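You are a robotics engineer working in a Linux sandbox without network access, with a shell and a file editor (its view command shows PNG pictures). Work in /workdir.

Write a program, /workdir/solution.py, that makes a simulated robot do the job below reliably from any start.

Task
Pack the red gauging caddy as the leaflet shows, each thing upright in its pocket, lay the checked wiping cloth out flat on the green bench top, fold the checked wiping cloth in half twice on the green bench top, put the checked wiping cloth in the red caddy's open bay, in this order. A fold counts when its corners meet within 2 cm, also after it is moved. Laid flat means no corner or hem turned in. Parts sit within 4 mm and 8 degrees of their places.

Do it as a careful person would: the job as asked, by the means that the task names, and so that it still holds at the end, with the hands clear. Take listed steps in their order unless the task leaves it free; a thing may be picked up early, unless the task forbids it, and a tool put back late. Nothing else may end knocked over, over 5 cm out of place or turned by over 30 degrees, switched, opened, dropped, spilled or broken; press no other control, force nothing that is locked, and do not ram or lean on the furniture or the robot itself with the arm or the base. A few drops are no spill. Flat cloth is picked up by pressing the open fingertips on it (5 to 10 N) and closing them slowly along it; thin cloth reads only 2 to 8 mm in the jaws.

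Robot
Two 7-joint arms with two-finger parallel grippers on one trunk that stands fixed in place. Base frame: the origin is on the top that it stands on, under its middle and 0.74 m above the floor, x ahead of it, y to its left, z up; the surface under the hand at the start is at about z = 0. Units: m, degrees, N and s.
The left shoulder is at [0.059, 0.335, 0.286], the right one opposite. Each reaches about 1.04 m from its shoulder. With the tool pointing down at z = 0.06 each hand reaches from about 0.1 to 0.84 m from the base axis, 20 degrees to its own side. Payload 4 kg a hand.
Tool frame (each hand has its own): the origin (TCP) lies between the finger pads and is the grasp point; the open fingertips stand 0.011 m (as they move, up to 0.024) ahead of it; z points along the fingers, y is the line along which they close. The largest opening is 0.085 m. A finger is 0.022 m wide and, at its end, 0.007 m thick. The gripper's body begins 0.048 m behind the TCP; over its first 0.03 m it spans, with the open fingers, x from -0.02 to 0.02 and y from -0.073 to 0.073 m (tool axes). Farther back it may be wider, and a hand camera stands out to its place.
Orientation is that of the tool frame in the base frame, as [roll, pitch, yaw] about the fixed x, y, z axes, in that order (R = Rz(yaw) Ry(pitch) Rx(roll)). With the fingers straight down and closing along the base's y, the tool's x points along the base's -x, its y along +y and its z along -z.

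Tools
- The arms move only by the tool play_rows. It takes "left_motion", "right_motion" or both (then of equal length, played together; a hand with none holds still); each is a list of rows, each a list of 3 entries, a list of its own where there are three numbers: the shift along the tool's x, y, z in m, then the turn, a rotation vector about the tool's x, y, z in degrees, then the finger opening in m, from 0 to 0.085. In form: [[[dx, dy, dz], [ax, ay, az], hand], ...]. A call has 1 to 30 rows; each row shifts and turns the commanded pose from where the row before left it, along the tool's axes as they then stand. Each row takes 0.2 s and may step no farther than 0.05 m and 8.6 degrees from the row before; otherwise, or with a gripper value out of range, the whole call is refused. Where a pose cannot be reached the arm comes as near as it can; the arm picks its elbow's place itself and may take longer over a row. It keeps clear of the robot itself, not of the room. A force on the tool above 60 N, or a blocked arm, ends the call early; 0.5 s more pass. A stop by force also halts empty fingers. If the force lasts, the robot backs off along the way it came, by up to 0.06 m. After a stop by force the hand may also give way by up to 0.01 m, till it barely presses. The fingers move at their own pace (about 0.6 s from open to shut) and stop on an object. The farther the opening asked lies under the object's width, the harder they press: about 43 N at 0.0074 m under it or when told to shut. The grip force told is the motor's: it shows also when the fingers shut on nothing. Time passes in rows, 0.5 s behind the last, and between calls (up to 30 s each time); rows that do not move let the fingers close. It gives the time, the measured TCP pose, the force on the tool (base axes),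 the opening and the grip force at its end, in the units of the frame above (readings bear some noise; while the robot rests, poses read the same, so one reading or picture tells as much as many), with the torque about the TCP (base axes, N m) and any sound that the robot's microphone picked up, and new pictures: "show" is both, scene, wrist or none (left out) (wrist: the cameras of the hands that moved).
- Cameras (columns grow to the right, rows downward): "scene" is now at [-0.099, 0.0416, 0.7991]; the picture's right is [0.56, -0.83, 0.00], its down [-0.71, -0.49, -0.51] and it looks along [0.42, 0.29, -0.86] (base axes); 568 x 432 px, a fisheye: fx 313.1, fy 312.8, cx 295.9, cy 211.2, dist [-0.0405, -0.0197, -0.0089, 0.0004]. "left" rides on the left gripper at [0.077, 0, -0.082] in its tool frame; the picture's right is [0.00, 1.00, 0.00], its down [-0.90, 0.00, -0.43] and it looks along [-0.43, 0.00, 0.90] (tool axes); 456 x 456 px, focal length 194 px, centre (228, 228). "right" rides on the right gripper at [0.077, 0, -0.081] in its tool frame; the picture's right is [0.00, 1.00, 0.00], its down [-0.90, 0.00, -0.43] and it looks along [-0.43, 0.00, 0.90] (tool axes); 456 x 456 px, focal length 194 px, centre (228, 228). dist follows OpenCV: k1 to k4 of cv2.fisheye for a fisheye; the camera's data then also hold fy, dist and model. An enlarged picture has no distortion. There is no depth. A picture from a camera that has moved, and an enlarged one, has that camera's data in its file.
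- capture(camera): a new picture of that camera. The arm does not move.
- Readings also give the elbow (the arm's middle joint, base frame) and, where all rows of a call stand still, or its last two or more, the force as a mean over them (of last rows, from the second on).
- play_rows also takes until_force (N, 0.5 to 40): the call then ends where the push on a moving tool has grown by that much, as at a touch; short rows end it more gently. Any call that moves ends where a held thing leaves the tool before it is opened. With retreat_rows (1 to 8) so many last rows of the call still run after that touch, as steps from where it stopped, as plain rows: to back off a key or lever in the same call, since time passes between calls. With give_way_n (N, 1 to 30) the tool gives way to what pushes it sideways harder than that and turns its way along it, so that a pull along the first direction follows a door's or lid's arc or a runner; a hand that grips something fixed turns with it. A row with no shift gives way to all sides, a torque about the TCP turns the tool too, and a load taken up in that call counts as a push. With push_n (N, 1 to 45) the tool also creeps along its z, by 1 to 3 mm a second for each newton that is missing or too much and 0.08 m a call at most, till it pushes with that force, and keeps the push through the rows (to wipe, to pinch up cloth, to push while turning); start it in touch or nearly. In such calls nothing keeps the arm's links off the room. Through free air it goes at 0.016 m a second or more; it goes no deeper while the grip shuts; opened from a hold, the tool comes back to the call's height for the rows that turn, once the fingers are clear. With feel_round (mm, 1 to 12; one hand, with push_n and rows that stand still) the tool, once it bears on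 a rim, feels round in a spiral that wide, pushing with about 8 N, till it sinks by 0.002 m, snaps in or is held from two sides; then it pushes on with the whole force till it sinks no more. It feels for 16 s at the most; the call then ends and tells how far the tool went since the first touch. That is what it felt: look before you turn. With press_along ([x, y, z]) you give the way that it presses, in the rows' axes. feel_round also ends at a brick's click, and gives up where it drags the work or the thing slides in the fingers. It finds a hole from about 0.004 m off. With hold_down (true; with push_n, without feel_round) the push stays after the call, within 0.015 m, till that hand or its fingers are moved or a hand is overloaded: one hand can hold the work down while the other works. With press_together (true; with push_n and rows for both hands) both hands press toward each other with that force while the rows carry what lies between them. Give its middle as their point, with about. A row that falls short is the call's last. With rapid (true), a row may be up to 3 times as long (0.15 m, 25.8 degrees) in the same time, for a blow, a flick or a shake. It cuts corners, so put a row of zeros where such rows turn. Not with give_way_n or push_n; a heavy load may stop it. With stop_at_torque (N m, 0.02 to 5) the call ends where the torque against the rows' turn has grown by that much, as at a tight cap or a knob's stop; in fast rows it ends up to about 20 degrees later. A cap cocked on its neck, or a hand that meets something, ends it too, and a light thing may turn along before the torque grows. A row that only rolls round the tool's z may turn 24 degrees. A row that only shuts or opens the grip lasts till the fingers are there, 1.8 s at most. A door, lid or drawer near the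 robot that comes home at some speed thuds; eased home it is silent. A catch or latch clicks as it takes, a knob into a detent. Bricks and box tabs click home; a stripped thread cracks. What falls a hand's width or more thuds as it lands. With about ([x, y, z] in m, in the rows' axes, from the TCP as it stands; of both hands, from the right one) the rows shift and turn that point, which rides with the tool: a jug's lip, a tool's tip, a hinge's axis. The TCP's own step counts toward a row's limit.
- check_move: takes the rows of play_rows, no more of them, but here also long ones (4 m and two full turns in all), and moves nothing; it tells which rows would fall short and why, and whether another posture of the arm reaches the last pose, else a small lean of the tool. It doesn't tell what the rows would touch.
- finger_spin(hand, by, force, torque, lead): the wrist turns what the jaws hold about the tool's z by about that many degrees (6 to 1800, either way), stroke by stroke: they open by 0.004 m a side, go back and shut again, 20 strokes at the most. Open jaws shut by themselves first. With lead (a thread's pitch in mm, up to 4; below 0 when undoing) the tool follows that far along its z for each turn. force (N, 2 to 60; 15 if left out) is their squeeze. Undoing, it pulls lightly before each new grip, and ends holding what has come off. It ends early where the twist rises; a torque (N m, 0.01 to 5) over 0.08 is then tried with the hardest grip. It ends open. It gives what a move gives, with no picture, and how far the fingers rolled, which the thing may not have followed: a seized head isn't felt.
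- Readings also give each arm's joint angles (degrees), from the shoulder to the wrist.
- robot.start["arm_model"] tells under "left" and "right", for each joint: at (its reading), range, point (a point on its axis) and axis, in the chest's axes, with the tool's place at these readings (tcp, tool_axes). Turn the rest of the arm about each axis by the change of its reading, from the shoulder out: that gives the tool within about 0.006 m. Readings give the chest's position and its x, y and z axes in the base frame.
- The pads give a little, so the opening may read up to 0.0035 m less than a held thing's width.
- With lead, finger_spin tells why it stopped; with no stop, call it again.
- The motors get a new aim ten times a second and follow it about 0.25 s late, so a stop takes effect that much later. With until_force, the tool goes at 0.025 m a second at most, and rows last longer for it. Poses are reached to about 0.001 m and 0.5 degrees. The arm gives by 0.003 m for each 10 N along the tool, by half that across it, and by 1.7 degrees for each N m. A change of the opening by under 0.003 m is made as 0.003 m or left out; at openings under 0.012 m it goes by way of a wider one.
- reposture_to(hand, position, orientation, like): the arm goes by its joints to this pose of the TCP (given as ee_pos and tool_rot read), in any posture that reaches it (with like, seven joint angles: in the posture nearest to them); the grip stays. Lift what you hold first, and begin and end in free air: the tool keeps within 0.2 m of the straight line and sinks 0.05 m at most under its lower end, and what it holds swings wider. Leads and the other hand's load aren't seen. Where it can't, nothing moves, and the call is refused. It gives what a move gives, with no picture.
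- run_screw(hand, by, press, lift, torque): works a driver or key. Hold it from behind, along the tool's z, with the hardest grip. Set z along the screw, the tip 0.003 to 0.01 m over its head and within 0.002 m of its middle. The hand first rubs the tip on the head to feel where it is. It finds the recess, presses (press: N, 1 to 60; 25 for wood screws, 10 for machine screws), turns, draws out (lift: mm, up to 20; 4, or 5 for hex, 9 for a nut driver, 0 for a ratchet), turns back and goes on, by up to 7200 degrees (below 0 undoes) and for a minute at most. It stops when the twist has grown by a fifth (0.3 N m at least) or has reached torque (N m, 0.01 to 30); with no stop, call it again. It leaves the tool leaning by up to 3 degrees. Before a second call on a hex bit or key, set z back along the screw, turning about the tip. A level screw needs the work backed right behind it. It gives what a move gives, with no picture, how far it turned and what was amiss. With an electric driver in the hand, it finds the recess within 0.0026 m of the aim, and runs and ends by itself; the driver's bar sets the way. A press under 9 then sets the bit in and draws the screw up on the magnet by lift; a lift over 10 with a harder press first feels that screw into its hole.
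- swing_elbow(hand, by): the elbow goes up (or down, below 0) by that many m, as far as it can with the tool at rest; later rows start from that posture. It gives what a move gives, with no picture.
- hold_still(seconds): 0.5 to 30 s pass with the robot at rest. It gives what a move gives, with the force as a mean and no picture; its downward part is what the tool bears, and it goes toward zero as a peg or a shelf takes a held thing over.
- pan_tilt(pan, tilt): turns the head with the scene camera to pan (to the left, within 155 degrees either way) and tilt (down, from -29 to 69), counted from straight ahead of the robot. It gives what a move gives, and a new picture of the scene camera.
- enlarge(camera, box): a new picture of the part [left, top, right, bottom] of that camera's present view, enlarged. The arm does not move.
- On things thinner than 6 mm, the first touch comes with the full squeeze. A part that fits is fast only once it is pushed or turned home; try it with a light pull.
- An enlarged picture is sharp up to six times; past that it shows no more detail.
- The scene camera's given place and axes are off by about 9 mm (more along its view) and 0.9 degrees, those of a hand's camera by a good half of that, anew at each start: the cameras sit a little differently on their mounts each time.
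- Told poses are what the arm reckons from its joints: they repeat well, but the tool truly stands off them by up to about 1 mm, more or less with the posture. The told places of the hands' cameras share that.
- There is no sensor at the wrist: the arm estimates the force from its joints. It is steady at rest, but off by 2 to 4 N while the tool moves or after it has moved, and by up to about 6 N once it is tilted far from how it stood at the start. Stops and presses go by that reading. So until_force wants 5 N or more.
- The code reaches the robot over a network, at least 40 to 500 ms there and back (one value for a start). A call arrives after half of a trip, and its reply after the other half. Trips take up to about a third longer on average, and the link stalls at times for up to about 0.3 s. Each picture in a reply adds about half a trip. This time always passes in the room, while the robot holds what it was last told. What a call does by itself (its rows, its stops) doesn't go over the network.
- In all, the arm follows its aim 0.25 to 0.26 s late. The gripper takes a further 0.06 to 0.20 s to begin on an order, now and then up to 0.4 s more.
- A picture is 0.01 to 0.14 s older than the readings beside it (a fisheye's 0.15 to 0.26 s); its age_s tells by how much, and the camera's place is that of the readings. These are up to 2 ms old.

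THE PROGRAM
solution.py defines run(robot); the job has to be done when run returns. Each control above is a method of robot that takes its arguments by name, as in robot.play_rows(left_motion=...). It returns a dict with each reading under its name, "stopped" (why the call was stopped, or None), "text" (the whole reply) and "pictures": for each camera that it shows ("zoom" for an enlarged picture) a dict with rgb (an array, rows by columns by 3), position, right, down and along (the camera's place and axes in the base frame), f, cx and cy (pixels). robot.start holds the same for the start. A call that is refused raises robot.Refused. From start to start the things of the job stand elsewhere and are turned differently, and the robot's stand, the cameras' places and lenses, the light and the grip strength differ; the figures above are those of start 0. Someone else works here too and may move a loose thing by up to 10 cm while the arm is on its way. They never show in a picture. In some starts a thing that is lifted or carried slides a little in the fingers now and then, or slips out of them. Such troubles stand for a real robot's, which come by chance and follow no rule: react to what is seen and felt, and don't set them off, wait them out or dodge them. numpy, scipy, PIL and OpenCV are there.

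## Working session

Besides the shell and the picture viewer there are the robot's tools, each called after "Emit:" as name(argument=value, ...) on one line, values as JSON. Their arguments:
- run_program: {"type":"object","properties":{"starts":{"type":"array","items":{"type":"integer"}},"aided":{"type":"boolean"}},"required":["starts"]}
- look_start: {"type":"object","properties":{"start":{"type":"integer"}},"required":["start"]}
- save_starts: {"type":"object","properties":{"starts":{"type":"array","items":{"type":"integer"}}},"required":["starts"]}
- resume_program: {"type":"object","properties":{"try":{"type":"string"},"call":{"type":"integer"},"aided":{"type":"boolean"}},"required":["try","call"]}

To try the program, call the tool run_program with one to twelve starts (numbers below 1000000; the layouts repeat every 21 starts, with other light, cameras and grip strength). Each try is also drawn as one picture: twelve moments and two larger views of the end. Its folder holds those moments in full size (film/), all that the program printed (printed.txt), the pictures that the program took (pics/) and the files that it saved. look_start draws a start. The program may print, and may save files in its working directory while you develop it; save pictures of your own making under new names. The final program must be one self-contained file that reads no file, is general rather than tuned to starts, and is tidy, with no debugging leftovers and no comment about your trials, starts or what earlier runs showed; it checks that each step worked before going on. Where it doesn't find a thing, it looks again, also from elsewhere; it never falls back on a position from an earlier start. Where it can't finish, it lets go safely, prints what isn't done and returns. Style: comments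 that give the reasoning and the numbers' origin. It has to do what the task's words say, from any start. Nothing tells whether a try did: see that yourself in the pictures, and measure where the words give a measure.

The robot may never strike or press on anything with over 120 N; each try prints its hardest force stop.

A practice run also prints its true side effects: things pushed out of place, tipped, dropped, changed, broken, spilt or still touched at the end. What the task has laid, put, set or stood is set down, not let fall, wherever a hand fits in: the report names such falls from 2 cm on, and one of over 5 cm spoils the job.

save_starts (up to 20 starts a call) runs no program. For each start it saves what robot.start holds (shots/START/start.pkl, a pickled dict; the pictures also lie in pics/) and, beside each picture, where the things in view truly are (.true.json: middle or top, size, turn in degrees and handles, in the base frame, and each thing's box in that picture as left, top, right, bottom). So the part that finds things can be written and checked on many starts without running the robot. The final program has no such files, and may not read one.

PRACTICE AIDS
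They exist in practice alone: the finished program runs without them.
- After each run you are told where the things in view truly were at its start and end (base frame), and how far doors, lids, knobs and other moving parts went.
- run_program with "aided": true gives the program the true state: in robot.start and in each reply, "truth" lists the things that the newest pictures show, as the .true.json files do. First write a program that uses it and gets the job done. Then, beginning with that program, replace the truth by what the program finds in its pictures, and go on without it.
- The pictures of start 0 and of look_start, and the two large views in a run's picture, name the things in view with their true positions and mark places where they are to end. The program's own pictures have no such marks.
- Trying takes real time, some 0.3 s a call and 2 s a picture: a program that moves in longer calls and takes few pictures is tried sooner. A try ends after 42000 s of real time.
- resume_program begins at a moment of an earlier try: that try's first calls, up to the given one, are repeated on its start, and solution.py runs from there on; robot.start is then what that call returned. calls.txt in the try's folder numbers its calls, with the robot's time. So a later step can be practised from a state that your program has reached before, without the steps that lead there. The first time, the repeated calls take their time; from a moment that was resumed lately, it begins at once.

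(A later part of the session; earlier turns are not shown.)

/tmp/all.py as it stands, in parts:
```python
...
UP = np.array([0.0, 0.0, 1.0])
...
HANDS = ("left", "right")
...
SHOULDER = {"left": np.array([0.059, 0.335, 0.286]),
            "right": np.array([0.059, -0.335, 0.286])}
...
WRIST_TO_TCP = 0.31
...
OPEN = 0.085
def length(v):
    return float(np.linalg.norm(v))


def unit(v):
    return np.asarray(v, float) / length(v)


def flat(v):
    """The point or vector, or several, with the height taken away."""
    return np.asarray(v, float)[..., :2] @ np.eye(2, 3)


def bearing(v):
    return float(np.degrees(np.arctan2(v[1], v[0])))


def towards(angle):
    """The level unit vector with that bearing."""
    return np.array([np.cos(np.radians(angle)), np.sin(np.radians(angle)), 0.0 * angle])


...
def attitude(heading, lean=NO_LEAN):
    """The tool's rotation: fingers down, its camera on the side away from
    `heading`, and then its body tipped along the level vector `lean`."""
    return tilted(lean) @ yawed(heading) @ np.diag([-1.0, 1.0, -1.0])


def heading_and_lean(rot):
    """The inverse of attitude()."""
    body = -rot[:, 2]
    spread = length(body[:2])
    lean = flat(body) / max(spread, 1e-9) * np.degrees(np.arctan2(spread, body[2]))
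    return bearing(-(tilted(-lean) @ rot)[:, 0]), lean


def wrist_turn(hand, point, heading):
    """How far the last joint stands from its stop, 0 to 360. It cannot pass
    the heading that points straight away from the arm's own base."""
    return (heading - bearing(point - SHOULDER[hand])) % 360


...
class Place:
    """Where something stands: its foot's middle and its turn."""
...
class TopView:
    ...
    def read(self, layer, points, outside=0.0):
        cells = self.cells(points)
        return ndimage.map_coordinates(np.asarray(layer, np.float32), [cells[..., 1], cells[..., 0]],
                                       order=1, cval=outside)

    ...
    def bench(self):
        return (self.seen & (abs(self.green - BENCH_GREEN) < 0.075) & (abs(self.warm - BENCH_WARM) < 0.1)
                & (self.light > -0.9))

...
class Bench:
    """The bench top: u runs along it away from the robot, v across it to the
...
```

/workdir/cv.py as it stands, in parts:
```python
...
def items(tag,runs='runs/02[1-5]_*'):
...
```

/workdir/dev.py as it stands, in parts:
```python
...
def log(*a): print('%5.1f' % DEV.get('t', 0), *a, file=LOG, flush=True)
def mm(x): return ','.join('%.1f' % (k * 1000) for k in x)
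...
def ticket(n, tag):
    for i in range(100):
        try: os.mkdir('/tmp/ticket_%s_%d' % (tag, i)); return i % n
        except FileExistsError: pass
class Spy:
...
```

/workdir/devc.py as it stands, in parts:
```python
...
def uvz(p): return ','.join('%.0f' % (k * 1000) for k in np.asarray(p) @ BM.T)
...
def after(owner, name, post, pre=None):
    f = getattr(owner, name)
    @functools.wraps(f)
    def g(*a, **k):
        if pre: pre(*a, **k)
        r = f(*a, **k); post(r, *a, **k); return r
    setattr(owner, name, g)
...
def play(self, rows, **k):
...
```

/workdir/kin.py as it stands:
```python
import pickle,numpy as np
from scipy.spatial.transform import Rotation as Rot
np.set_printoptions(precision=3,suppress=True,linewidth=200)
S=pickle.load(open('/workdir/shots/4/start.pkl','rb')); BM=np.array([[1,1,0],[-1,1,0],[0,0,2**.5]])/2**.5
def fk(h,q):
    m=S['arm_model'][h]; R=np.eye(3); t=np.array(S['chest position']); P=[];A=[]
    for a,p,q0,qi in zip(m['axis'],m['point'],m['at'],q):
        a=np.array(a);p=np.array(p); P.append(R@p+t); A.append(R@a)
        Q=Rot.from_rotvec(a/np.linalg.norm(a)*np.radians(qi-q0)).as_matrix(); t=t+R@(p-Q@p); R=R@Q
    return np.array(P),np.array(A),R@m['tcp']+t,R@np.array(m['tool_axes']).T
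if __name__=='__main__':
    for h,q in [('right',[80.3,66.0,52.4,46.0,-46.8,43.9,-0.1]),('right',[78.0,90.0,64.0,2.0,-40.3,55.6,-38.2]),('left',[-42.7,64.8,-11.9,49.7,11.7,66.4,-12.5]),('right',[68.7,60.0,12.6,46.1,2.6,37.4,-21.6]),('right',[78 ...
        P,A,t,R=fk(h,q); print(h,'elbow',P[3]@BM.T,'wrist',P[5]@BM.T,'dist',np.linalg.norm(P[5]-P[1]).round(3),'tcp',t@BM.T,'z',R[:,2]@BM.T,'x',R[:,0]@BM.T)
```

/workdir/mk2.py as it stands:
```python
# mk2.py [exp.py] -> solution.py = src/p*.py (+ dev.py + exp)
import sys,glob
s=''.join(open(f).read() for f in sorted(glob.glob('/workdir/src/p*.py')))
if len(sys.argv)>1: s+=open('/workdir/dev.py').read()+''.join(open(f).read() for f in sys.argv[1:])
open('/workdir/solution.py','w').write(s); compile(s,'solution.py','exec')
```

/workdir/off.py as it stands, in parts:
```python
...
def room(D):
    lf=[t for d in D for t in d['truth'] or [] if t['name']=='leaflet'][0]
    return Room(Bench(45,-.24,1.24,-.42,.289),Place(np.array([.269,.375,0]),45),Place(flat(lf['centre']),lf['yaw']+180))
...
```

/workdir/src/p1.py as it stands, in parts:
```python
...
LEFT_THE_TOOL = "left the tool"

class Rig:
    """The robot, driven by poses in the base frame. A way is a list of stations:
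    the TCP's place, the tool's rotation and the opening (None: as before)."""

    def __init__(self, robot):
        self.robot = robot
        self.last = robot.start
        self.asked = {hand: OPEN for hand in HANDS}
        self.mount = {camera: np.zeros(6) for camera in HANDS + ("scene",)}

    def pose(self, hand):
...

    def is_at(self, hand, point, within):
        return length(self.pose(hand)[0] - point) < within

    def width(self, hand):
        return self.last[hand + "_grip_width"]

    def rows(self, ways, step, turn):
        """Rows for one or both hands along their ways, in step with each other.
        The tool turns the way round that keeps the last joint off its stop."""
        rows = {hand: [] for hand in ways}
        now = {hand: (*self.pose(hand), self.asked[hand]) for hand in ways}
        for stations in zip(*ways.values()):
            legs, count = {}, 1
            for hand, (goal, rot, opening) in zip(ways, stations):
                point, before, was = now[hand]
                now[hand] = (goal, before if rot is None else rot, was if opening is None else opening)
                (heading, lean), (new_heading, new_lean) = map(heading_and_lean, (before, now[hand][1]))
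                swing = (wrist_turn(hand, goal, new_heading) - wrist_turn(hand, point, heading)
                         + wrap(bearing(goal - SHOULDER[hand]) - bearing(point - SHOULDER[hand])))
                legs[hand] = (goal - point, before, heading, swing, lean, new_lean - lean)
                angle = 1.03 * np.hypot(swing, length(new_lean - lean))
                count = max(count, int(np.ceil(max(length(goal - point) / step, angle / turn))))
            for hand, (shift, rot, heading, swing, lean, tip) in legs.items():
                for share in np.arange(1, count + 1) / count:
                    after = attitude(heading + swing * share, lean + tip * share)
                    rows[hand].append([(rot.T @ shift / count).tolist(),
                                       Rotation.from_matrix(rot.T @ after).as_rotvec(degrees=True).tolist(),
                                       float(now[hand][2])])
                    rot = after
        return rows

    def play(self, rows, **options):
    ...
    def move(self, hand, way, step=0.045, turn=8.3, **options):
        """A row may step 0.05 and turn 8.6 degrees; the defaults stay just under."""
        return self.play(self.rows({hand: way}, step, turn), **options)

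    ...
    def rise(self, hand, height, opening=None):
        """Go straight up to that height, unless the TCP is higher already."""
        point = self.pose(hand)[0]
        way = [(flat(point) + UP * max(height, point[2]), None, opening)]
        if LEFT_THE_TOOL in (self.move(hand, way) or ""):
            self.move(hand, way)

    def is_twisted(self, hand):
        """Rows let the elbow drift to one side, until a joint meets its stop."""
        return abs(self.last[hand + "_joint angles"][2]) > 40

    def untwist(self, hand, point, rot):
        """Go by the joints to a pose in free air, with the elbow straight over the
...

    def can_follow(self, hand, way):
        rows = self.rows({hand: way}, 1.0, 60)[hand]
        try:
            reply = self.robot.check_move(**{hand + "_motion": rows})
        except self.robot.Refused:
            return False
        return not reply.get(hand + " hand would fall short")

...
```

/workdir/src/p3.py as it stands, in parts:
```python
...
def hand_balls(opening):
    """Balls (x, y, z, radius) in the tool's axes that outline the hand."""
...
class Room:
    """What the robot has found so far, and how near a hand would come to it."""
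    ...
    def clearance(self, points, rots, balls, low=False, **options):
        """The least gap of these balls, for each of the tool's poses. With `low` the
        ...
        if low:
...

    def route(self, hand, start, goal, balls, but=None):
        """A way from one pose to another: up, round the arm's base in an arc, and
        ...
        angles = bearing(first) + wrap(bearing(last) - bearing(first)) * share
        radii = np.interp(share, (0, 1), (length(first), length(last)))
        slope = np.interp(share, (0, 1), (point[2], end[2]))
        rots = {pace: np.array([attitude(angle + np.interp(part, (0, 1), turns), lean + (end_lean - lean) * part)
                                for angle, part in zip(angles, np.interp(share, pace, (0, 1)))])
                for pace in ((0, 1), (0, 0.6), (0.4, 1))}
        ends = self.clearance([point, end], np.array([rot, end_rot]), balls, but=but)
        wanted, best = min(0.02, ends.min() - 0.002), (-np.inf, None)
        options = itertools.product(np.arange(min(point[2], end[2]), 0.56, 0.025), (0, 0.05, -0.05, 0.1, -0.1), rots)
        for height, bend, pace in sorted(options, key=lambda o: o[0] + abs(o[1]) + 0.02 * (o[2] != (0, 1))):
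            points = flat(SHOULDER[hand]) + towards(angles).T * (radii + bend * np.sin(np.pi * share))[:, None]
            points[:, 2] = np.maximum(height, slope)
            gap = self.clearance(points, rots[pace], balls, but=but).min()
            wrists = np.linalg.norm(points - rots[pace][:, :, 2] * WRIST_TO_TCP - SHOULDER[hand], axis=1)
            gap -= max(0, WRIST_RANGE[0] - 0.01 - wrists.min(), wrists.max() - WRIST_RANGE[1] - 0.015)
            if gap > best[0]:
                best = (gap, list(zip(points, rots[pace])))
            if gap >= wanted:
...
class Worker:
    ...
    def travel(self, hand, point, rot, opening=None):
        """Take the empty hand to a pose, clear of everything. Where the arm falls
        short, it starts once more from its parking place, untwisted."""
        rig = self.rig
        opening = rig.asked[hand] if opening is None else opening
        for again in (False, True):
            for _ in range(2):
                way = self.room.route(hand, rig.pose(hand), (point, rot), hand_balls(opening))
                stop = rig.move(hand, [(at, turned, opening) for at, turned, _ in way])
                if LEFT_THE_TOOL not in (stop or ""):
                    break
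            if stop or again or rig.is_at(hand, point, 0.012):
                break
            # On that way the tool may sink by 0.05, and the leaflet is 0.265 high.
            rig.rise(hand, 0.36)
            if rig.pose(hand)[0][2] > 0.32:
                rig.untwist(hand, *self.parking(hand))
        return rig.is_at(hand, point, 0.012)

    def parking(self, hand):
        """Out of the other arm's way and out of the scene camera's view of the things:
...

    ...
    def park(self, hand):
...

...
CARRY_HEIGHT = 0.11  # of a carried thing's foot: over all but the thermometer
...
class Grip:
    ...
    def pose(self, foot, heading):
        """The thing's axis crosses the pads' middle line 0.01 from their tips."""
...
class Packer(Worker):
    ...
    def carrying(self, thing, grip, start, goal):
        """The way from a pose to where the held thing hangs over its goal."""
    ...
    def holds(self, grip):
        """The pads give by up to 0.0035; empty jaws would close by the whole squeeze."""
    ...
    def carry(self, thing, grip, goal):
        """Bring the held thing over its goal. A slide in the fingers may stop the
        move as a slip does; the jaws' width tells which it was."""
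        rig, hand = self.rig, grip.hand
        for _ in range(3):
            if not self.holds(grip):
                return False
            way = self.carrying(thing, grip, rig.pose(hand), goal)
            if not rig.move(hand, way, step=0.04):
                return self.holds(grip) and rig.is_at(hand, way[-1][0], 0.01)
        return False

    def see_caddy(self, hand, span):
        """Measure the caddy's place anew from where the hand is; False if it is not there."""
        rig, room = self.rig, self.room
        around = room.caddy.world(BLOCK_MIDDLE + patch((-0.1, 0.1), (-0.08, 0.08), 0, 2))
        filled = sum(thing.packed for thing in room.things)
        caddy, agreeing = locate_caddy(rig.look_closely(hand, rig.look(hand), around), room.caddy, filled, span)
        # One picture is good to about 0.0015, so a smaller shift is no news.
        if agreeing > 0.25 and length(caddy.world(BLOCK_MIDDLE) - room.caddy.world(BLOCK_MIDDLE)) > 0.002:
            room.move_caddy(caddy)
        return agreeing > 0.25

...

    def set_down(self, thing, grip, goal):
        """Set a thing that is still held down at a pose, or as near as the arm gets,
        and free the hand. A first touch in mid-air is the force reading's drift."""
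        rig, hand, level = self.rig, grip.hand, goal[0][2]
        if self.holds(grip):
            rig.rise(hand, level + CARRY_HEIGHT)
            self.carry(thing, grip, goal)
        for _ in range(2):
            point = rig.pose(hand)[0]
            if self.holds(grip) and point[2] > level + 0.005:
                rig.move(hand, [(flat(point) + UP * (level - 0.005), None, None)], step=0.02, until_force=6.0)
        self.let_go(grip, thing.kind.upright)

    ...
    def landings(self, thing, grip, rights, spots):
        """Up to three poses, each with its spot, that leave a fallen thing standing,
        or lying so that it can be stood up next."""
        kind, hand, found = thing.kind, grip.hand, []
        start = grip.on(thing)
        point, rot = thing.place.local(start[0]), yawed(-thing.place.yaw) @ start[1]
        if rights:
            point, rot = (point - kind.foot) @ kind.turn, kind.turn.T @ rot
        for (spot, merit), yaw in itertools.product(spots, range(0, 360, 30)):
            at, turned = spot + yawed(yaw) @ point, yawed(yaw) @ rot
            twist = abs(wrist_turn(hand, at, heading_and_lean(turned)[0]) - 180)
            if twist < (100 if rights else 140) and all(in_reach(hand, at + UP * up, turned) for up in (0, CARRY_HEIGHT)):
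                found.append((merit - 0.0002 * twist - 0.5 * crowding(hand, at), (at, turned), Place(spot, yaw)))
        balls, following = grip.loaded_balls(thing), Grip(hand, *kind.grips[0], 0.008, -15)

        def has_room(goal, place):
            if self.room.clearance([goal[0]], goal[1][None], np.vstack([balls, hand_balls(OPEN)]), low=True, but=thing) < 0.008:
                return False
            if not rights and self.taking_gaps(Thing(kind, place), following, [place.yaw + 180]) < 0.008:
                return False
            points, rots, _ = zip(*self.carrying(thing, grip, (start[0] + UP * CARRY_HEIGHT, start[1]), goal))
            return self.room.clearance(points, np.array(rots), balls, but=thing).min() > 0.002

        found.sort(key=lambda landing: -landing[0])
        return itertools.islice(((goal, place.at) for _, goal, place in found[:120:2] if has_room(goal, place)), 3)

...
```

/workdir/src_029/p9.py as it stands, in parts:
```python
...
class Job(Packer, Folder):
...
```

View /workdir/runs/030_start100/film.png

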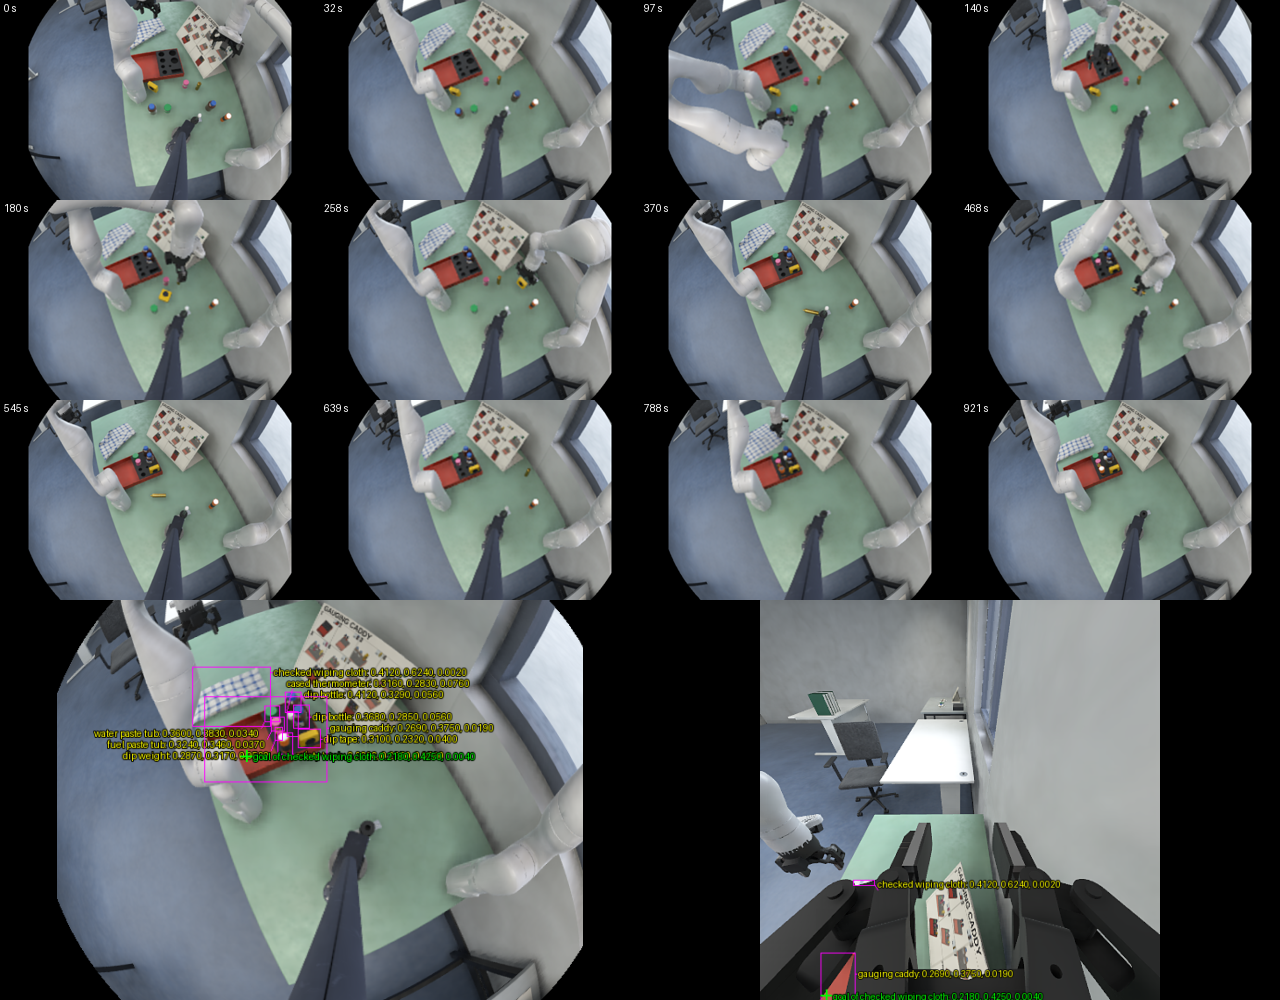

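```bash
cd /workdir; cp -r src src_030; python - <<'E'
import re
p='src/p1.py'; s=open(p).read()
old=s[s.index("                legs[hand] = (goal - point"):s.index("        return rows\n")]
new='''                legs[hand] = (goal - point, np.array([heading, *lean]), np.array([swing, *(new_lean - lean)]))
                # Turning and leaning add up unevenly, so the fastest quarter counts.
                angle = 4.12 * np.linalg.norm(turning(*legs[hand][1:], 4)[1], axis=1).max()
                count = max(count, int(np.ceil(max(length(goal - point) / step, angle / turn))))
            for hand, (shift, begin, change) in legs.items():
                rows[hand] += [[(rot.T @ shift / count).tolist(), twist.tolist(), float(now[hand][2])]
                               for rot, twist in zip(*turning(begin, change, count))]
'''
s=s.replace(old,new)
s=s.replace('''

class Rig:''','''

def turning(begin, change, count):
    """The tool's rotation before each of `count` even steps of its heading and
    lean, and each step as a rotation vector in the tool's own axes."""
    rots = np.array([attitude(state[0], state[1:]) for state in np.linspace(begin, begin + change, count + 1)])
    return rots[:-1], Rotation.from_matrix(np.swapaxes(rots[:-1], 1, 2) @ rots[1:]).as_rotvec(degrees=True)


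class Rig:''',1)
old=s[s.index("    def is_twisted"):s.index("    def can_follow")]
new='''    def joints(self, hand):
        return np.array(self.last[hand + "_joint angles"])

    def is_twisted(self, hand, limit=40):
        """Rows let the elbow drift to one side, until a joint meets its stop."""
        return abs(self.joints(hand)[2]) > limit

    def move_elbow_up(self, hand, way, step):
        """A move with a wide turn of the tool. That would swing the elbow out
        sideways, where the wall is, so it is raised again every few rows."""
        rows = self.rows({hand: way}, step, 8.3)[hand]
        for first in range(0, len(rows), 4):
            if self.is_twisted(hand, 15):
                self.last = self.robot.swing_elbow(hand=hand, by=0.3)
            stop = self.play({hand: rows[first:first + 4]})
            if stop:
                return stop
        return None

    def pose_at(self, hand, joints):
        """The tool's pose at these joint angles, by the arm's model."""
        model = self.robot.start["arm_model"][hand]
        point, rot = np.array(model["tcp"]), np.array(model["tool_axes"]).T
        for axis, on, at, angle in list(zip(model["axis"], model["point"], model["at"], joints))[::-1]:
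            turn = Rotation.from_rotvec(unit(axis) * (angle - at), degrees=True).as_matrix()
            point, rot = on + turn @ (point - on), turn @ rot
        return point + self.robot.start["chest position"], rot

    def untwist(self, hand, point, rot):
        """Go by the joints to a pose in free air, with the elbow straight over the
        line from shoulder to wrist. The two arms count their turns opposite ways.
        Where the robot refuses so wide a swing, it is made in parts."""
        sign = 1 if hand == "right" else -1
        swing = bearing(point - rot[:, 2] * WRIST_TO_TCP - SHOULDER[hand])
        roll = wrist_turn(hand, point, heading_and_lean(rot)[0]) - 180
        like = np.array([sign * swing, 20, 0, 70, 0, 90 - length(heading_and_lean(rot)[1]) * 0.7, sign * roll])
        for parts in (1, 3, 5):
            between = np.linspace(self.joints(hand), like, parts + 1)[1:]
            try:
                for joints, (at, turned) in zip(between, [self.pose_at(hand, q) for q in between[:-1]] + [(point, rot)]):
                    self.last = self.robot.reposture_to(
                        hand=hand, position=at.tolist(), like=joints.tolist(),
                        orientation=Rotation.from_matrix(turned).as_euler("xyz", degrees=True).tolist())
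                return
            except self.robot.Refused:
                continue

'''
s=s.replace(old,new); open(p,'w').write(s)
p='src/p3.py'; s=open(p).read()
s=s.replace('''        options = itertools.product(np.arange(min(point[2], end[2]), 0.56, 0.025), (0, 0.05, -0.05, 0.1, -0.1), rots)
''','''        heights = np.arange(min(point[2], end[2], 0.55), 0.56, 0.025)
        options = itertools.product(heights, (0, 0.05, -0.05, 0.1, -0.1), rots)
''')
open(p,'w').write(s)
E
cat > e18.py <<'E'
def run(robot):
    v = ticket(3, 'e18b')
    rig = DEV['rig'] = Rig(Spy(robot)); w = Job(rig)
    lf = [t for t in robot.start['truth'] if t['name'] == 'leaflet'][0]
    w.room = Room(Bench(45, -.24, 1.24, -.42, .289), Place(np.array([.269, .375, 0]), 45), Place(flat(lf['centre']), lf['yaw'] + 180))
    def st(tag, h): log(tag, h, np.round(rig.joints(h)), 'elbow', uvz(rig.last[h + '_elbow']), 'tcp', mm(rig.pose(h)[0]), 'fk err', mm(rig.pose_at(h, rig.joints(h))[0] - rig.pose(h)[0]))
    after(Rig, 'play', lambda r, s, rows, **k: [st('  play %s' % r, h) for h in rows])
    sw = robot.swing_elbow
    class S2(Spy):
        def swing_elbow(s, **k):
            r = sw(**k); rig.last = r; DEV['t'] = r['t']; st('  swing %s %s' % (r['stopped'], r['text'][:80].replace('\n', ' ')), k['hand']); return r
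        def reposture_to(s, **k):
            try: r = robot.reposture_to(**k)
            except robot.Refused as e: log('refused', e); raise
            rig.last = r; DEV['t'] = r['t']; st('  repost', k['hand']); return r
    rig.robot.__class__ = S2
    try:
        for hand in HANDS: rig.rise(hand, .34); rig.move(hand, [(*w.parking(hand), OPEN)])
        if v == 0:
            rot = attitude(277, towards(277) * -15); w.travel('right', np.array([.107, .059, .25]), rot)
            way = w.room.route('right', rig.pose('right'), (np.array([.215, .104, .25]), attitude(-60, towards(-60) * 75)), hand_balls(.02))
            rig.move_elbow_up('right', way, .04); st('end', 'right'); w.park('right')
        if v == 1:
            w.travel('left', np.array([-.012, .274, .22]), attitude(0, towards(0) * -40))
            rig.last = rig.robot.swing_elbow(hand='left', by=.3)
            rig.move_elbow_up('left', w.room.route('left', rig.pose('left'), w.parking('left'), hand_balls(OPEN)), .045); st('end', 'left'); w.park('left')
        if v == 2:
            for q in ([136, -22, -149, 72, -11, 89, 13], [172, 26, -95, 93, 20, 88, -41]):
                q0 = rig.joints('left')
                for qq in np.linspace(q0, q, 6)[1:]:
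                    at, R = rig.pose_at('left', qq); rig.last = rig.robot.reposture_to(hand='left', position=at.tolist(), like=qq.tolist(), orientation=Rotation.from_matrix(R).as_euler('xyz', degrees=True).tolist())
                log('now untwist'); rig.untwist('left', *w.parking('left'))
    except Exception: log(traceback.format_exc())
E
python mk2.py devc.py e18.py
```

```text
(no output)
```

Emit:
run_program(starts=[100,94,101], aided=true)

```text
start 100: the program ran to its end; ended at 27 s after 11 calls; force stops 0; side effects: none; picture: runs/031_start100/film.png
truly, at the start (base frame, m): dip bottle middle [0.032, 0.205, 0.048], turned -151.0 degrees; dip bottle middle [0.232, -0.05, 0.048], turned 80.0 degrees; dip tape middle [0.14, 0.284, 0.032], turned 1.0 degrees; water paste tub middle [0.085, 0.143, 0.026], turned -55.0 degrees; fuel paste tub middle [0.266, 0.14, 0.029], turned -77.0 degrees; dip weight middle [0.294, 0.071, 0.044], turned -30.0 degrees; safety torch middle [0.217, -0.158, 0.048], turned -101.0 degrees; cased thermometer middle [0.117, -0.018, 0.072], turned -135.0 degrees; checked wiping cloth middle [0.501, 0.638, 0.004], its own corners [[0.462, 0.682, 0.002], [0.283, 0.6, 0.014], [0.59, 0.621, 0.002], [0.714, 0.664, 0.001]], 69% lying open; green bench top top [0.403, 0.304, 0.0], turned -135.0 degrees; red caddy's open bay top [0.218, 0.425, 0.004], turned -135.0 degrees; gauging caddy middle [0.269, 0.375, 0.019], turned -135.0 degrees; leaflet middle [0.572, 0.194, 0.133], turned -123.0 degrees
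truly, at the end (base frame, m): dip bottle middle [0.032, 0.205, 0.048], turned -151.0 degrees; dip bottle middle [0.232, -0.05, 0.048], turned 80.0 degrees; dip tape middle [0.14, 0.284, 0.032], turned 1.0 degrees; water paste tub middle [0.085, 0.143, 0.026], turned -55.0 degrees; fuel paste tub middle [0.266, 0.14, 0.029], turned -77.0 degrees; dip weight middle [0.294, 0.071, 0.044], turned -30.0 degrees; safety torch middle [0.217, -0.158, 0.048], turned -101.0 degrees; cased thermometer middle [0.117, -0.018, 0.072], turned -135.0 degrees; checked wiping cloth middle [0.501, 0.638, 0.004], its own corners [[0.462, 0.682, 0.002], [0.283, 0.6, 0.014], [0.59, 0.621, 0.002], [0.714, 0.664, 0.001]], 69% lying open; green bench top top [0.403, 0.304, 0.0], turned -135.0 degrees; red caddy's open bay top [0.218, 0.425, 0.004], turned -135.0 degrees

start 94: the program ran to its end; ended at 48 s after 16 calls; force stops 0; side effects: none; picture: runs/031_start94/film.png
truly, at the start (base frame, m): dip bottle middle [0.269, 0.095, 0.048], turned -19.0 degrees; dip bottle middle [0.373, 0.004, 0.048], turned 37.0 degrees; dip tape middle [0.277, -0.058, 0.032], turned -68.0 degrees; water paste tub middle [0.203, -0.002, 0.026], turned -106.0 degrees; fuel paste tub middle [-0.005, 0.275, 0.029], turned -99.0 degrees; dip weight middle [0.139, 0.119, 0.044], turned -71.0 degrees; safety torch middle [0.228, 0.157, 0.048], turned -1.0 degrees; cased thermometer middle [0.117, -0.018, 0.072], turned -135.0 degrees; checked wiping cloth middle [0.543, 0.649, 0.004], its own corners [[0.5, 0.689, 0.002], [0.33, 0.588, 0.014], [0.634, 0.639, 0.002], [0.752, 0.697, 0.001]], 69% lying open; green bench top top [0.403, 0.304, 0.0], turned -135.0 degrees;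 red caddy's open bay top [0.218, 0.425, 0.004], turned -135.0 degrees; leaflet middle [0.549, 0.217, 0.133], turned -139.0 degrees; gauging caddy middle [0.269, 0.375, 0.019], turned -135.0 degrees
truly, at the end (base frame, m): dip bottle middle [0.269, 0.095, 0.048], turned -19.0 degrees; dip bottle middle [0.373, 0.004, 0.048], turned 37.0 degrees; dip tape middle [0.277, -0.058, 0.032], turned -68.0 degrees; water paste tub middle [0.203, -0.002, 0.026], turned -106.0 degrees; fuel paste tub middle [-0.005, 0.275, 0.029], turned -99.0 degrees; dip weight middle [0.139, 0.119, 0.044], turned -71.0 degrees; safety torch middle [0.228, 0.157, 0.048], turned -1.0 degrees; cased thermometer middle [0.117, -0.018, 0.072], turned -135.0 degrees; checked wiping cloth middle [0.543, 0.649, 0.004], its own corners [[0.5, 0.689, 0.002], [0.33, 0.588, 0.014], [0.634, 0.639, 0.002], [0.752, 0.697, 0.001]], 69% lying open; green bench top top [0.403, 0.304, 0.0], turned -135.0 degrees; red caddy's open bay top [0.218, 0.425, 0.004], turned -135.0 degrees

start 101: the program ran to its end; ended at 36 s after 17 calls; force stops 0; side effects: none; picture: runs/031_start101/film.png
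truly, at the start (base frame, m): dip bottle middle [0.254, 0.161, 0.048], turned -105.0 degrees; dip bottle middle [0.131, 0.076, 0.048], turned 149.0 degrees; dip tape middle [0.229, -0.015, 0.032], turned 49.0 degrees; water paste tub middle [0.11, 0.185, 0.026], turned -101.0 degrees; fuel paste tub middle [0.192, 0.121, 0.029], turned -144.0 degrees; dip weight middle [0.142, 0.275, 0.044], turned -171.0 degrees; safety torch middle [0.13, -0.147, 0.048], turned -151.0 degrees; cased thermometer middle [0.117, -0.018, 0.072], turned -135.0 degrees; checked wiping cloth middle [0.515, 0.634, 0.004], its own corners [[0.467, 0.667, 0.002], [0.315, 0.542, 0.014], [0.606, 0.639, 0.002], [0.714, 0.715, 0.001]], 70% lying open; green bench top top [0.403, 0.304, 0.0], turned -135.0 degrees; red caddy's open bay top [0.218, 0.425, 0.004], turned -135.0 degrees; leaflet middle [0.524, 0.15, 0.133], turned -139.0 degrees; gauging caddy middle [0.269, 0.375, 0.019], turned -135.0 degrees
truly, at the end (base frame, m): dip bottle middle [0.254, 0.161, 0.048], turned -105.0 degrees; dip bottle middle [0.131, 0.076, 0.048], turned 149.0 degrees; dip tape middle [0.229, -0.015, 0.032], turned 49.0 degrees; water paste tub middle [0.11, 0.185, 0.026], turned -101.0 degrees; fuel paste tub middle [0.192, 0.121, 0.029], turned -144.0 degrees; dip weight middle [0.142, 0.275, 0.044], turned -171.0 degrees; safety torch middle [0.13, -0.147, 0.048], turned -151.0 degrees; cased thermometer middle [0.117, -0.018, 0.072], turned -135.0 degrees; checked wiping cloth middle [0.515, 0.634, 0.004], its own corners [[0.467, 0.667, 0.002], [0.315, 0.542, 0.014], [0.606, 0.639, 0.002], [0.714, 0.715, 0.001]], 70% lying open; green bench top top [0.403, 0.304, 0.0], turned -135.0 degrees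; red caddy's open bay top [0.218, 0.425, 0.004], turned -135.0 degrees
```

```bash
cd /workdir; for s in 100 94 101; do echo == $s; cut -c1-210 runs/031_start$s/log.txt | sed -E 's/ +/ /g'; done
```

```text
== 100
 0.8 play None left [ 15. 9. 48. 93. -7. 81. -147.] elbow 316,135,701 tcp 391.0,484.8,340.3 fk err -0.2,-0.6,0.1
 4.5 play None left [-38. 21. 36. 74. -12. 89. 12.] elbow 431,177,677 tcp 283.5,725.1,359.1 fk err 0.9,-0.1,0.3
 5.5 play None right [ 50. 25. -0. 68. 0. 87. 130.] elbow -15,-265,668 tcp 373.1,47.5,340.1 fk err -0.2,-0.0,0.0
 10.2 play None right [ 58. 14. 20. 57. -14. 36. 8.] elbow -89,-258,694 tcp 554.2,160.8,719.6 fk err -0.5,0.3,-0.1
 14.7 play None right [90. 25. 8. 88. 1. 82. 14.] elbow -61,-152,667 tcp 108.0,58.2,248.2 fk err 0.2,-0.4,0.1
 16.3 play None right [ 77. 15. 5. 101. -11. 63. 35.] elbow -93,-222,692 tcp 132.1,71.4,249.3 fk err 0.1,-0.5,-0.0
 18.0 play None right [ 43. 13. -11. 116. -44. 48. 86.] elbow -98,-284,696 tcp 164.7,86.7,249.7 fk err 0.2,-0.4,-0.2
 19.6 play None right [ 12. 30. -30. 123. -73. 51. 139.] elbow -21,-394,652 tcp 199.6,99.6,250.6 fk err 0.2,-0.1,-0.3
 20.9 swing None t: 20.9 left_ee_pos: [0.2835, 0.725, 0.3595] left_tool_rot: [179.9, 0.0, 60.2] l right [ 17. 28. -23. 124. -74. 55. 140.] elbow -18,-374,657 tcp 199.3,99.6,250.1 fk err -0.4,0.1,0.1
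 22.2 play None right [ 12. 39. -25. 124. -80. 61. 158.] elbow 26,-425,614 tcp 214.7,103.9,250.1 fk err -0.4,-0.0,0.2
 22.2 end right [ 12. 39. -25. 124. -80. 61. 158.] elbow 26,-425,614 tcp 214.7,103.9,250.1 fk err -0.4,-0.0,0.2
 27.0 play None right [49. 14. 7. 56. -5. 36. 4.] elbow -87,-274,694 tcp 555.0,161.6,719.3 fk err -0.0,0.4,0.2
== 94
 1.1 play None left [ -1. 24. 40. 75. -15. 87. -141.] elbow 405,77,670 tcp 479.1,535.9,340.8 fk err -0.1,-0.0,-0.2
 4.8 play None left [-46. 20. 23. 73. -8. 88. 8.] elbow 422,199,680 tcp 283.9,725.5,359.4 fk err 0.3,-0.1,0.4
 5.8 play None right [ 48. 23. -0. 71. 0. 86. 131.] elbow -27,-271,673 tcp 375.2,28.5,340.6 fk err -0.1,-0.1,-0.2
 10.6 play None right [ 58. 14. 20. 57. -13. 35. 8.] elbow -90,-258,694 tcp 553.8,159.9,718.8 fk err 0.4,-0.5,0.1
 13.2 repost left [-7. 12. -9. 73. -9. 89. 9.] elbow 345,144,698 tcp 490.3,273.8,427.0 fk err 0.1,0.3,-0.1
 15.7 repost left [ 32. 3. -40. 73. -10. 89. 10.] elbow 286,176,706 tcp 134.2,-63.7,497.0 fk err 0.2,0.3,-0.3
 22.7 repost left [ 60. -6. -82. 72. -11. 89. 12.] elbow 299,235,704 tcp -297.9,169.4,511.3 fk err 0.1,0.2,-0.0
 25.4 repost left [ 101. -14. -112. 72. -12. 89. 13.] elbow 376,240,692 tcp -210.0,656.5,454.0 fk err -0.1,0.8,0.5
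 28.7 repost left [ 138. -22. -146. 72. -12. 89. 14.] elbow 439,166,673 tcp 282.1,728.6,358.7 fk err -0.1,0.2,-0.3
 28.7 now untwist
 28.7 refused it found no way there; nothing moved
 33.5 repost left [ 72. -9. -97. 71. -9. 90. 10.] elbow 318,247,701 tcp -340.7,345.0,501.1 fk err -0.2,0.6,-0.0
 37.5 repost left [ 11. 5. -42. 71. -5. 90. 6.] elbow 301,166,705 tcp 287.4,-6.9,494.7 fk err 0.5,0.4,-0.0
 41.5 repost left [-60. 20. 1. 73. -0. 88. 1.] elbow 411,234,682 tcp 283.6,725.4,360.5 fk err 0.5,-0.1,0.2
 41.5 untwist left [ 138. -22. -146. 72. -12. 89. 14.] > [-60. 20. 1. 73. -0. 88. 1.] True
 44.5 repost left [-13. 21. -18. 77. 4. 88. -7.] elbow 404,117,680 tcp 488.2,327.1,336.8 fk err -0.0,0.3,-0.4
 47.4 repost left [ 32. 22. -38. 81. 8. 88. -16.] elbow 315,41,677 tcp 253.4,-21.5,326.4 fk err -0.4,-0.1,0.2
 47.4 refused it found no way there; nothing moved
 47.4 Traceback (most recent call last):
 File "solution.py", line 2449, in run
 at, R = rig.pose_at('left', qq); rig.last = rig.robot.reposture_to(hand='left', position=at.tolist(), like=qq.tolist(), orientation=Rotation.from_matrix(R).as_euler('xyz', degrees=True).tolist())
 ~~~~~~~~~~~~~~~~~~~~~~^^^^^^^^^^^^^^^^^^^^^^^^^^^^^^^^^^^^^^^^^^^^^^^^^^^^^^^^^^^^^^^^^^^^^^^^^^^^^^^^^^^^^^^^^^^^^^^^^^^^^^^^^^^^^^^^^^^^^^^^^^^^^^^^^
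 File "solution.py", line 2431, in reposture_to
 try: r = robot.reposture_to(**k)
 ~~~~~~~~~~~~~~~~~~^^^^^
 ~~~~~~~~~~~~^^
Refused: it found no way there; nothing moved

== 101
 0.9 play None left [ 12. 11. 42. 90. -7. 82. -150.] elbow 327,125,698 tcp 415.9,469.9,346.2 fk err -0.3,0.1,0.4
 4.7 play None left [-40. 21. 32. 74. -11. 89. 11.] elbow 429,182,678 tcp 283.6,724.8,359.7 fk err -0.0,0.5,0.2
 6.2 play None right [ 52. 26. -0. 66. 0. 88. 128.] elbow -4,-260,663 tcp 370.7,63.5,340.4 fk err -0.6,0.0,-0.2
 10.9 play None right [ 58. 14. 21. 57. -14. 36. 8.] elbow -88,-257,693 tcp 554.7,160.9,719.3 fk err -0.8,0.3,0.5
 16.9 play None left [-130. 28. 84. 132. -2. 78. 43.] elbow 281,391,656 tcp -10.1,273.8,218.1 fk err -0.4,-0.3,0.4
 18.7 swing None t: 18.7 left_ee_pos: [-0.0104, 0.2739, 0.2181] left_tool_rot: [179.7, 40.1, 179. left [-143. 16. 60. 132. 3. 77. 25.] elbow 251,309,689 tcp -10.4,273.9,218.1 fk err -0.8,-0.2,0.1
 20.2 swing None t: 20.2 left_ee_pos: [-0.0104, 0.2741, 0.218] left_tool_rot: [179.6, 40.1, 179.9 left [-150. 14. 50. 132. 4. 77. 21.] elbow 241,288,694 tcp -10.4,274.1,218.0 fk err -0.2,-0.1,0.1
 21.8 play None left [-148. 12. 45. 121. -0. 83. 34.] elbow 248,281,696 tcp -83.5,297.9,240.5 fk err -0.3,-0.2,0.3
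 22.9 swing None t: 22.9 left_ee_pos: [-0.0833, 0.2974, 0.2405] left_tool_rot: [167.8, 31.7, 157. left [-148. 12. 45. 121. -0. 83. 34.] elbow 247,280,696 tcp -83.3,297.4,240.5 fk err -0.4,-0.2,0.1
 24.6 play None left [-139. 11. 34. 109. -9. 87. 40.] elbow 263,274,698 tcp -151.1,407.3,270.5 fk err -0.1,0.4,0.1
 25.6 swing None t: 25.6 left_ee_pos: [-0.1512, 0.4068, 0.2703] left_tool_rot: [161.8, 18.0, 133. left [-139. 11. 34. 109. -9. 87. 40.] elbow 263,274,698 tcp -151.2,406.8,270.3 fk err -0.0,0.1,0.2
 27.2 play None left [-122. 9. 23. 102. -13. 84. 35.] elbow 286,259,701 tcp -128.9,556.8,297.0 fk err -0.7,0.3,0.6
 28.2 swing None t: 28.2 left_ee_pos: [-0.1286, 0.5563, 0.2971] left_tool_rot: [163.7, 6.5, 111.7 left [-122. 9. 23. 102. -14. 84. 36.] elbow 286,259,701 tcp -128.6,556.3,297.1 fk err -0.1,0.2,0.4
 30.5 play None left [-109. 9. 10. 96. -12. 81. 26.] elbow 300,253,701 tcp -46.0,658.6,317.3 fk err -0.1,0.1,0.7
 32.1 play None left [-90. 12. 1. 88. -6. 81. 13.] elbow 334,257,697 tcp 89.2,727.1,337.0 fk err -0.1,-0.1,0.5
 33.6 play None left [-72. 18. -9. 76. 2. 86. -0.] elbow 388,254,686 tcp 250.1,730.0,355.7 fk err -0.6,0.1,0.5
 35.6 play None left [-68. 20. -10. 72. 3. 88. -2.] elbow 406,250,681 tcp 283.1,725.2,359.8 fk err -0.4,0.4,0.1
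 35.6 end left [-68. 20. -10. 72. 3. 88. -2.] elbow 406,250,681 tcp 283.1,725.2,359.8 fk err -0.4,0.4,0.1
```

```bash
cd /workdir; cat > mn.py <<'E'
from kin import *
def follow(h,q,poses,W=np.ones(7),k0=0):
    q=np.array(q,float); out=[]
    for p,R in poses:
        for _ in range(3):
            P,A,t,Q=fk(h,q); J=np.vstack([np.cross(A,t-P).T,A.T])*W
            e=np.concatenate([p-t,Rot.from_matrix(R@Q.T).as_rotvec()])
            q=q+np.degrees(W*(J.T@np.linalg.solve(J@J.T+1e-5*np.eye(6),e)))
        out.append(q.copy())
    return out
def between(a,b,n=12):
    r=Rot.from_matrix(b[1]@a[1].T).as_rotvec(); return [(a[0]+(b[0]-a[0])*s,Rot.from_rotvec(r*s).as_matrix()@a[1]) for s in np.arange(1,n+1)/n]
if __name__=='__main__':
  for h,Q in (('right',[[90,25,8,88,1,82,14],[77,15,5,101,-11,63,35],[43,13,-11,116,-44,48,86],[12,30,-30,123,-73,51,139]]),('right',[[17,28,-23,124,-74,55,140],[12,39,-25,124,-80,61,158]]),
            ('left',[[-148,12,45,121,0,83,34],[-139,11,34,109,-9,87,40],[-122,9,23,102,-13,84,35],[-109,9,10,96,-12,81,26],[-90,12,1,88,-6,81,13],[-72,18,-9,76,2,86,0],[-68,20,-10,72,3,88,-2]])):
    q=Q[0]
    for a,b in zip(Q,Q[1:]):
        q=follow(h,q,between(fk(h,a)[2:],fk(h,b)[2:]))[-1]; print(h,q.round(0),b)
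E
python mn.py
```

```text
right [ 78.  15.   6. 101. -11.  63.  35.] [77, 15, 5, 101, -11, 63, 35]
right [ 55.  12.   3. 116. -47.  50.  89.] [43, 13, -11, 116, -44, 48, 86]
right [ 34.  26.   0. 124. -79.  65. 143.] [12, 30, -30, 123, -73, 51, 139]
right [ 12.  39. -25. 124. -80.  61. 158.] [12, 39, -25, 124, -80, 61, 158]
left [-138.   11.   35.  109.   -9.   87.   40.] [-139, 11, 34, 109, -9, 87, 40]
left [-122.    9.   23.  102.  -13.   84.   35.] [-122, 9, 23, 102, -13, 84, 35]
left [-107.    9.   12.   96.  -12.   81.   26.] [-109, 9, 10, 96, -12, 81, 26]
left [-90.  12.   1.  88.  -6.  81.  13.] [-90, 12, 1, 88, -6, 81, 13]
left [-71.  18.  -8.  76.   2.  86.   0.] [-72, 18, -9, 76, 2, 86, 0]
left [-67.  20.  -9.  72.   3.  88.  -2.] [-68, 20, -10, 72, 3, 88, -2]
```

```bash
cd /workdir; python - <<'E'
p='src/p1.py'; s=open(p).read()
a=s.index("    def is_twisted"); b=s.index("    def pose_at")
s=s[:a]+'''    def is_twisted(self, hand):
        """Rows let the elbow drift to one side, until a joint meets its stop."""
        return abs(self.joints(hand)[2]) > 40

'''+s[b:]
s=s.replace('''    def is_at(self, hand, point, within):
        return length(self.pose(hand)[0] - point) < within
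''','''    def is_at(self, hand, point, within):
        return length(self.pose(hand)[0] - point) < within

    def is_turned(self, hand, rot):
        return Rotation.from_matrix(self.pose(hand)[1].T @ rot).magnitude() < np.radians(4)
''')
open(p,'w').write(s)
p='src/p3.py'; s=open(p).read()
old=s[s.index("            way = self.carrying(thing, grip, rig.pose(hand), goal)"):s.index("    def see_caddy")]
s=s.replace(old,'''            way = self.carrying(thing, grip, rig.pose(hand), goal)
            if LEFT_THE_TOOL not in (rig.move(hand, way, step=0.04) or ""):
                return self.holds(grip) and rig.is_at(hand, way[-1][0], 0.01) and rig.is_turned(hand, goal[1])
        return False

''')
old=s[s.index("    def set_down"):s.index("        for _ in range(2):\n            point = rig.pose(hand)[0]\n            if self.holds")]
s=s.replace(old,'''    def set_down(self, thing, grip, goal):
        """Set a thing that is still held down at a pose, or else where it was taken,
        and free the hand. A first touch in mid-air is the force reading's drift."""
        rig, hand = self.rig, grip.hand
        for pose in (goal, grip.on(thing)):
            level = pose[0][2]
            if self.holds(grip):
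                rig.rise(hand, level + CARRY_HEIGHT)
            if self.carry(thing, grip, pose):
                break
''')
old=s[s.index("            points, rots, _ = zip(*self.carrying("):s.index("        found.sort(key=lambda landing")]
s=s.replace(old,'''            way = self.carrying(thing, grip, (start[0] + UP * CARRY_HEIGHT, start[1]), goal)
            points, rots = (np.array([station[part] for station in way]) for part in (0, 1))
            # With the hand nearly level, the elbow swings out sideways by 0.16 more than the wrist.
            from_wall = (points[-1] - rots[-1][:, 2] * WRIST_TO_TCP) @ self.room.bench.v - self.room.bench.wall
            return from_wall > 0.16 * rights and self.room.clearance(points, rots, balls, but=thing).min() > 0.002

''')
open(p,'w').write(s)
E
cat t10.py; python t9.py | tail -24
```

```text
from off import *
globals().update(load('p0','p1','p2','p3','p4'))
ims=[]
for run,f in (('030_start93','p379_leftZ.png'),('030_start100','p467_leftZ.png')):
    D=recs(run); d=[x for x in D if x['file']==f][0]; R=room(D)
    v=ClothView(pic(d),R.bench.at(.735,.149),R)
    p=v.rectangle(STRIP,135+np.arange(-15,16,3)); print(p.at@BM.T*1000,p.yaw)
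    def score(place):
        out=v.beyond(place,STRIP); return np.mean(1/(1+(out/.003)**2)-np.clip(out-.003,0,.03)*100)
    print([round(score(Place(p.at+R.bench.v*s,p.yaw)),2) for s in np.arange(-.004,.04,.004)])
    ims.append(draw(v,p.world(CORNERS*[*STRIP,0]/2)))
sheet(ims,2,600)
0 te tub relay l0 n3 d0.15 g11 | te tub UP r-15 n3 d0.30 g6 | bottle relay r15 n3 d0.30 g33 3.5
1 bottle relay l0 n3 d0.27 g20 | te tub UP l-15 n3 d0.13 g50 | te tub relay l-15 n3 d0.21 g22 1.5
2 te tub relay r0 n3 d0.14 g43 | te tub relay l0 n3 d0.15 g24 |  torch relay l0 n3 d0.17 g27 1.8
4  torch UP r-15 n1 d0.38 g10 | bottle NONE | weight relay r-15 n3 d0.14 g18 4.4
5 p tape relay r0 n3 d0.28 g31 | te tub UP l-15 n3 d0.13 g44 |  torch relay l-28 n3 d0.15 g28 1.8
6  torch UP l-15 n3 d0.19 g49 | te tub UP l-28 n3 d0.15 g26 | weight UP l-15 n3 d0.23 g57 1.5
7  torch relay r0 n3 d0.11 g4 | weight relay r0 n3 d0.12 g61 | bottle UP l-15 n3 d0.33 g26 1.8
8 bottle UP r-15 n3 d0.13 g38 |  torch UP l-15 n3 d0.21 g51 | te tub UP r-15 n3 d0.23 g28 3.2
9  torch UP r-15 n3 d0.17 g26 | weight UP l-28 n3 d0.15 g35 | p tape UP r-15 n3 d0.34 g15 6.5
10  torch UP l40 n3 d0.14 g46 | ometer relay r40 n3 d0.20 g39 | te tub relay l-28 n3 d0.31 g60 3.5
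11 te tub relay r40 n3 d0.17 g21 | te tub UP l-15 n3 d0.23 g32 | p tape UP l40 n3 d0.34 g31 2.7
12 ometer relay r-15 n3 d0.15 g6 | bottle relay l0 n3 d0.24 g32 | ometer UP r-15 n3 d0.18 g6 1.4
13 p tape relay r0 n3 d0.15 g16 |  torch relay r0 n3 d0.15 g50 | bottle relay l-15 n3 d0.29 g27 1.6
14 bottle relay r0 n3 d0.38 g39 |  torch relay l0 n3 d0.14 g56 | bottle UP l-15 n3 d0.29 g26 1.6
15 te tub UP l52 n3 d0.22 g20 | te tub UP r-15 n3 d0.33 g27 | te tub relay l-28 n3 d0.16 g17 4.0
16 te tub relay l15 n3 d0.16 g22 | te tub UP r-15 n3 d0.25 g30 | bottle relay l-28 n3 d0.14 g4 2.5
17 te tub UP r-15 n3 d0.34 g22 | te tub relay r0 n3 d0.18 g59 |  torch relay l0 n3 d0.13 g20 1.7
19 ometer relay r0 n3 d0.12 g43 |  torch relay r40 n3 d0.22 g13 | bottle UP l40 n3 d0.16 g18 1.4
20 te tub relay r15 n3 d0.31 g53 |  torch relay r0 n3 d0.13 g66 | weight UP l-40 n3 d0.19 g5 1.4
24 te tub relay r0 n3 d0.30 g26 | te tub relay r0 n3 d0.28 g25 | weight UP l-15 n3 d0.17 g34 1.9
39 ometer relay r-15 n1 d0.37 g30 | p tape relay r0 n3 d0.35 g27 | te tub UP r-15 n3 d0.22 g10 3.3
{'relay': 35, 'UP': 27, 'NONE': 1}
```

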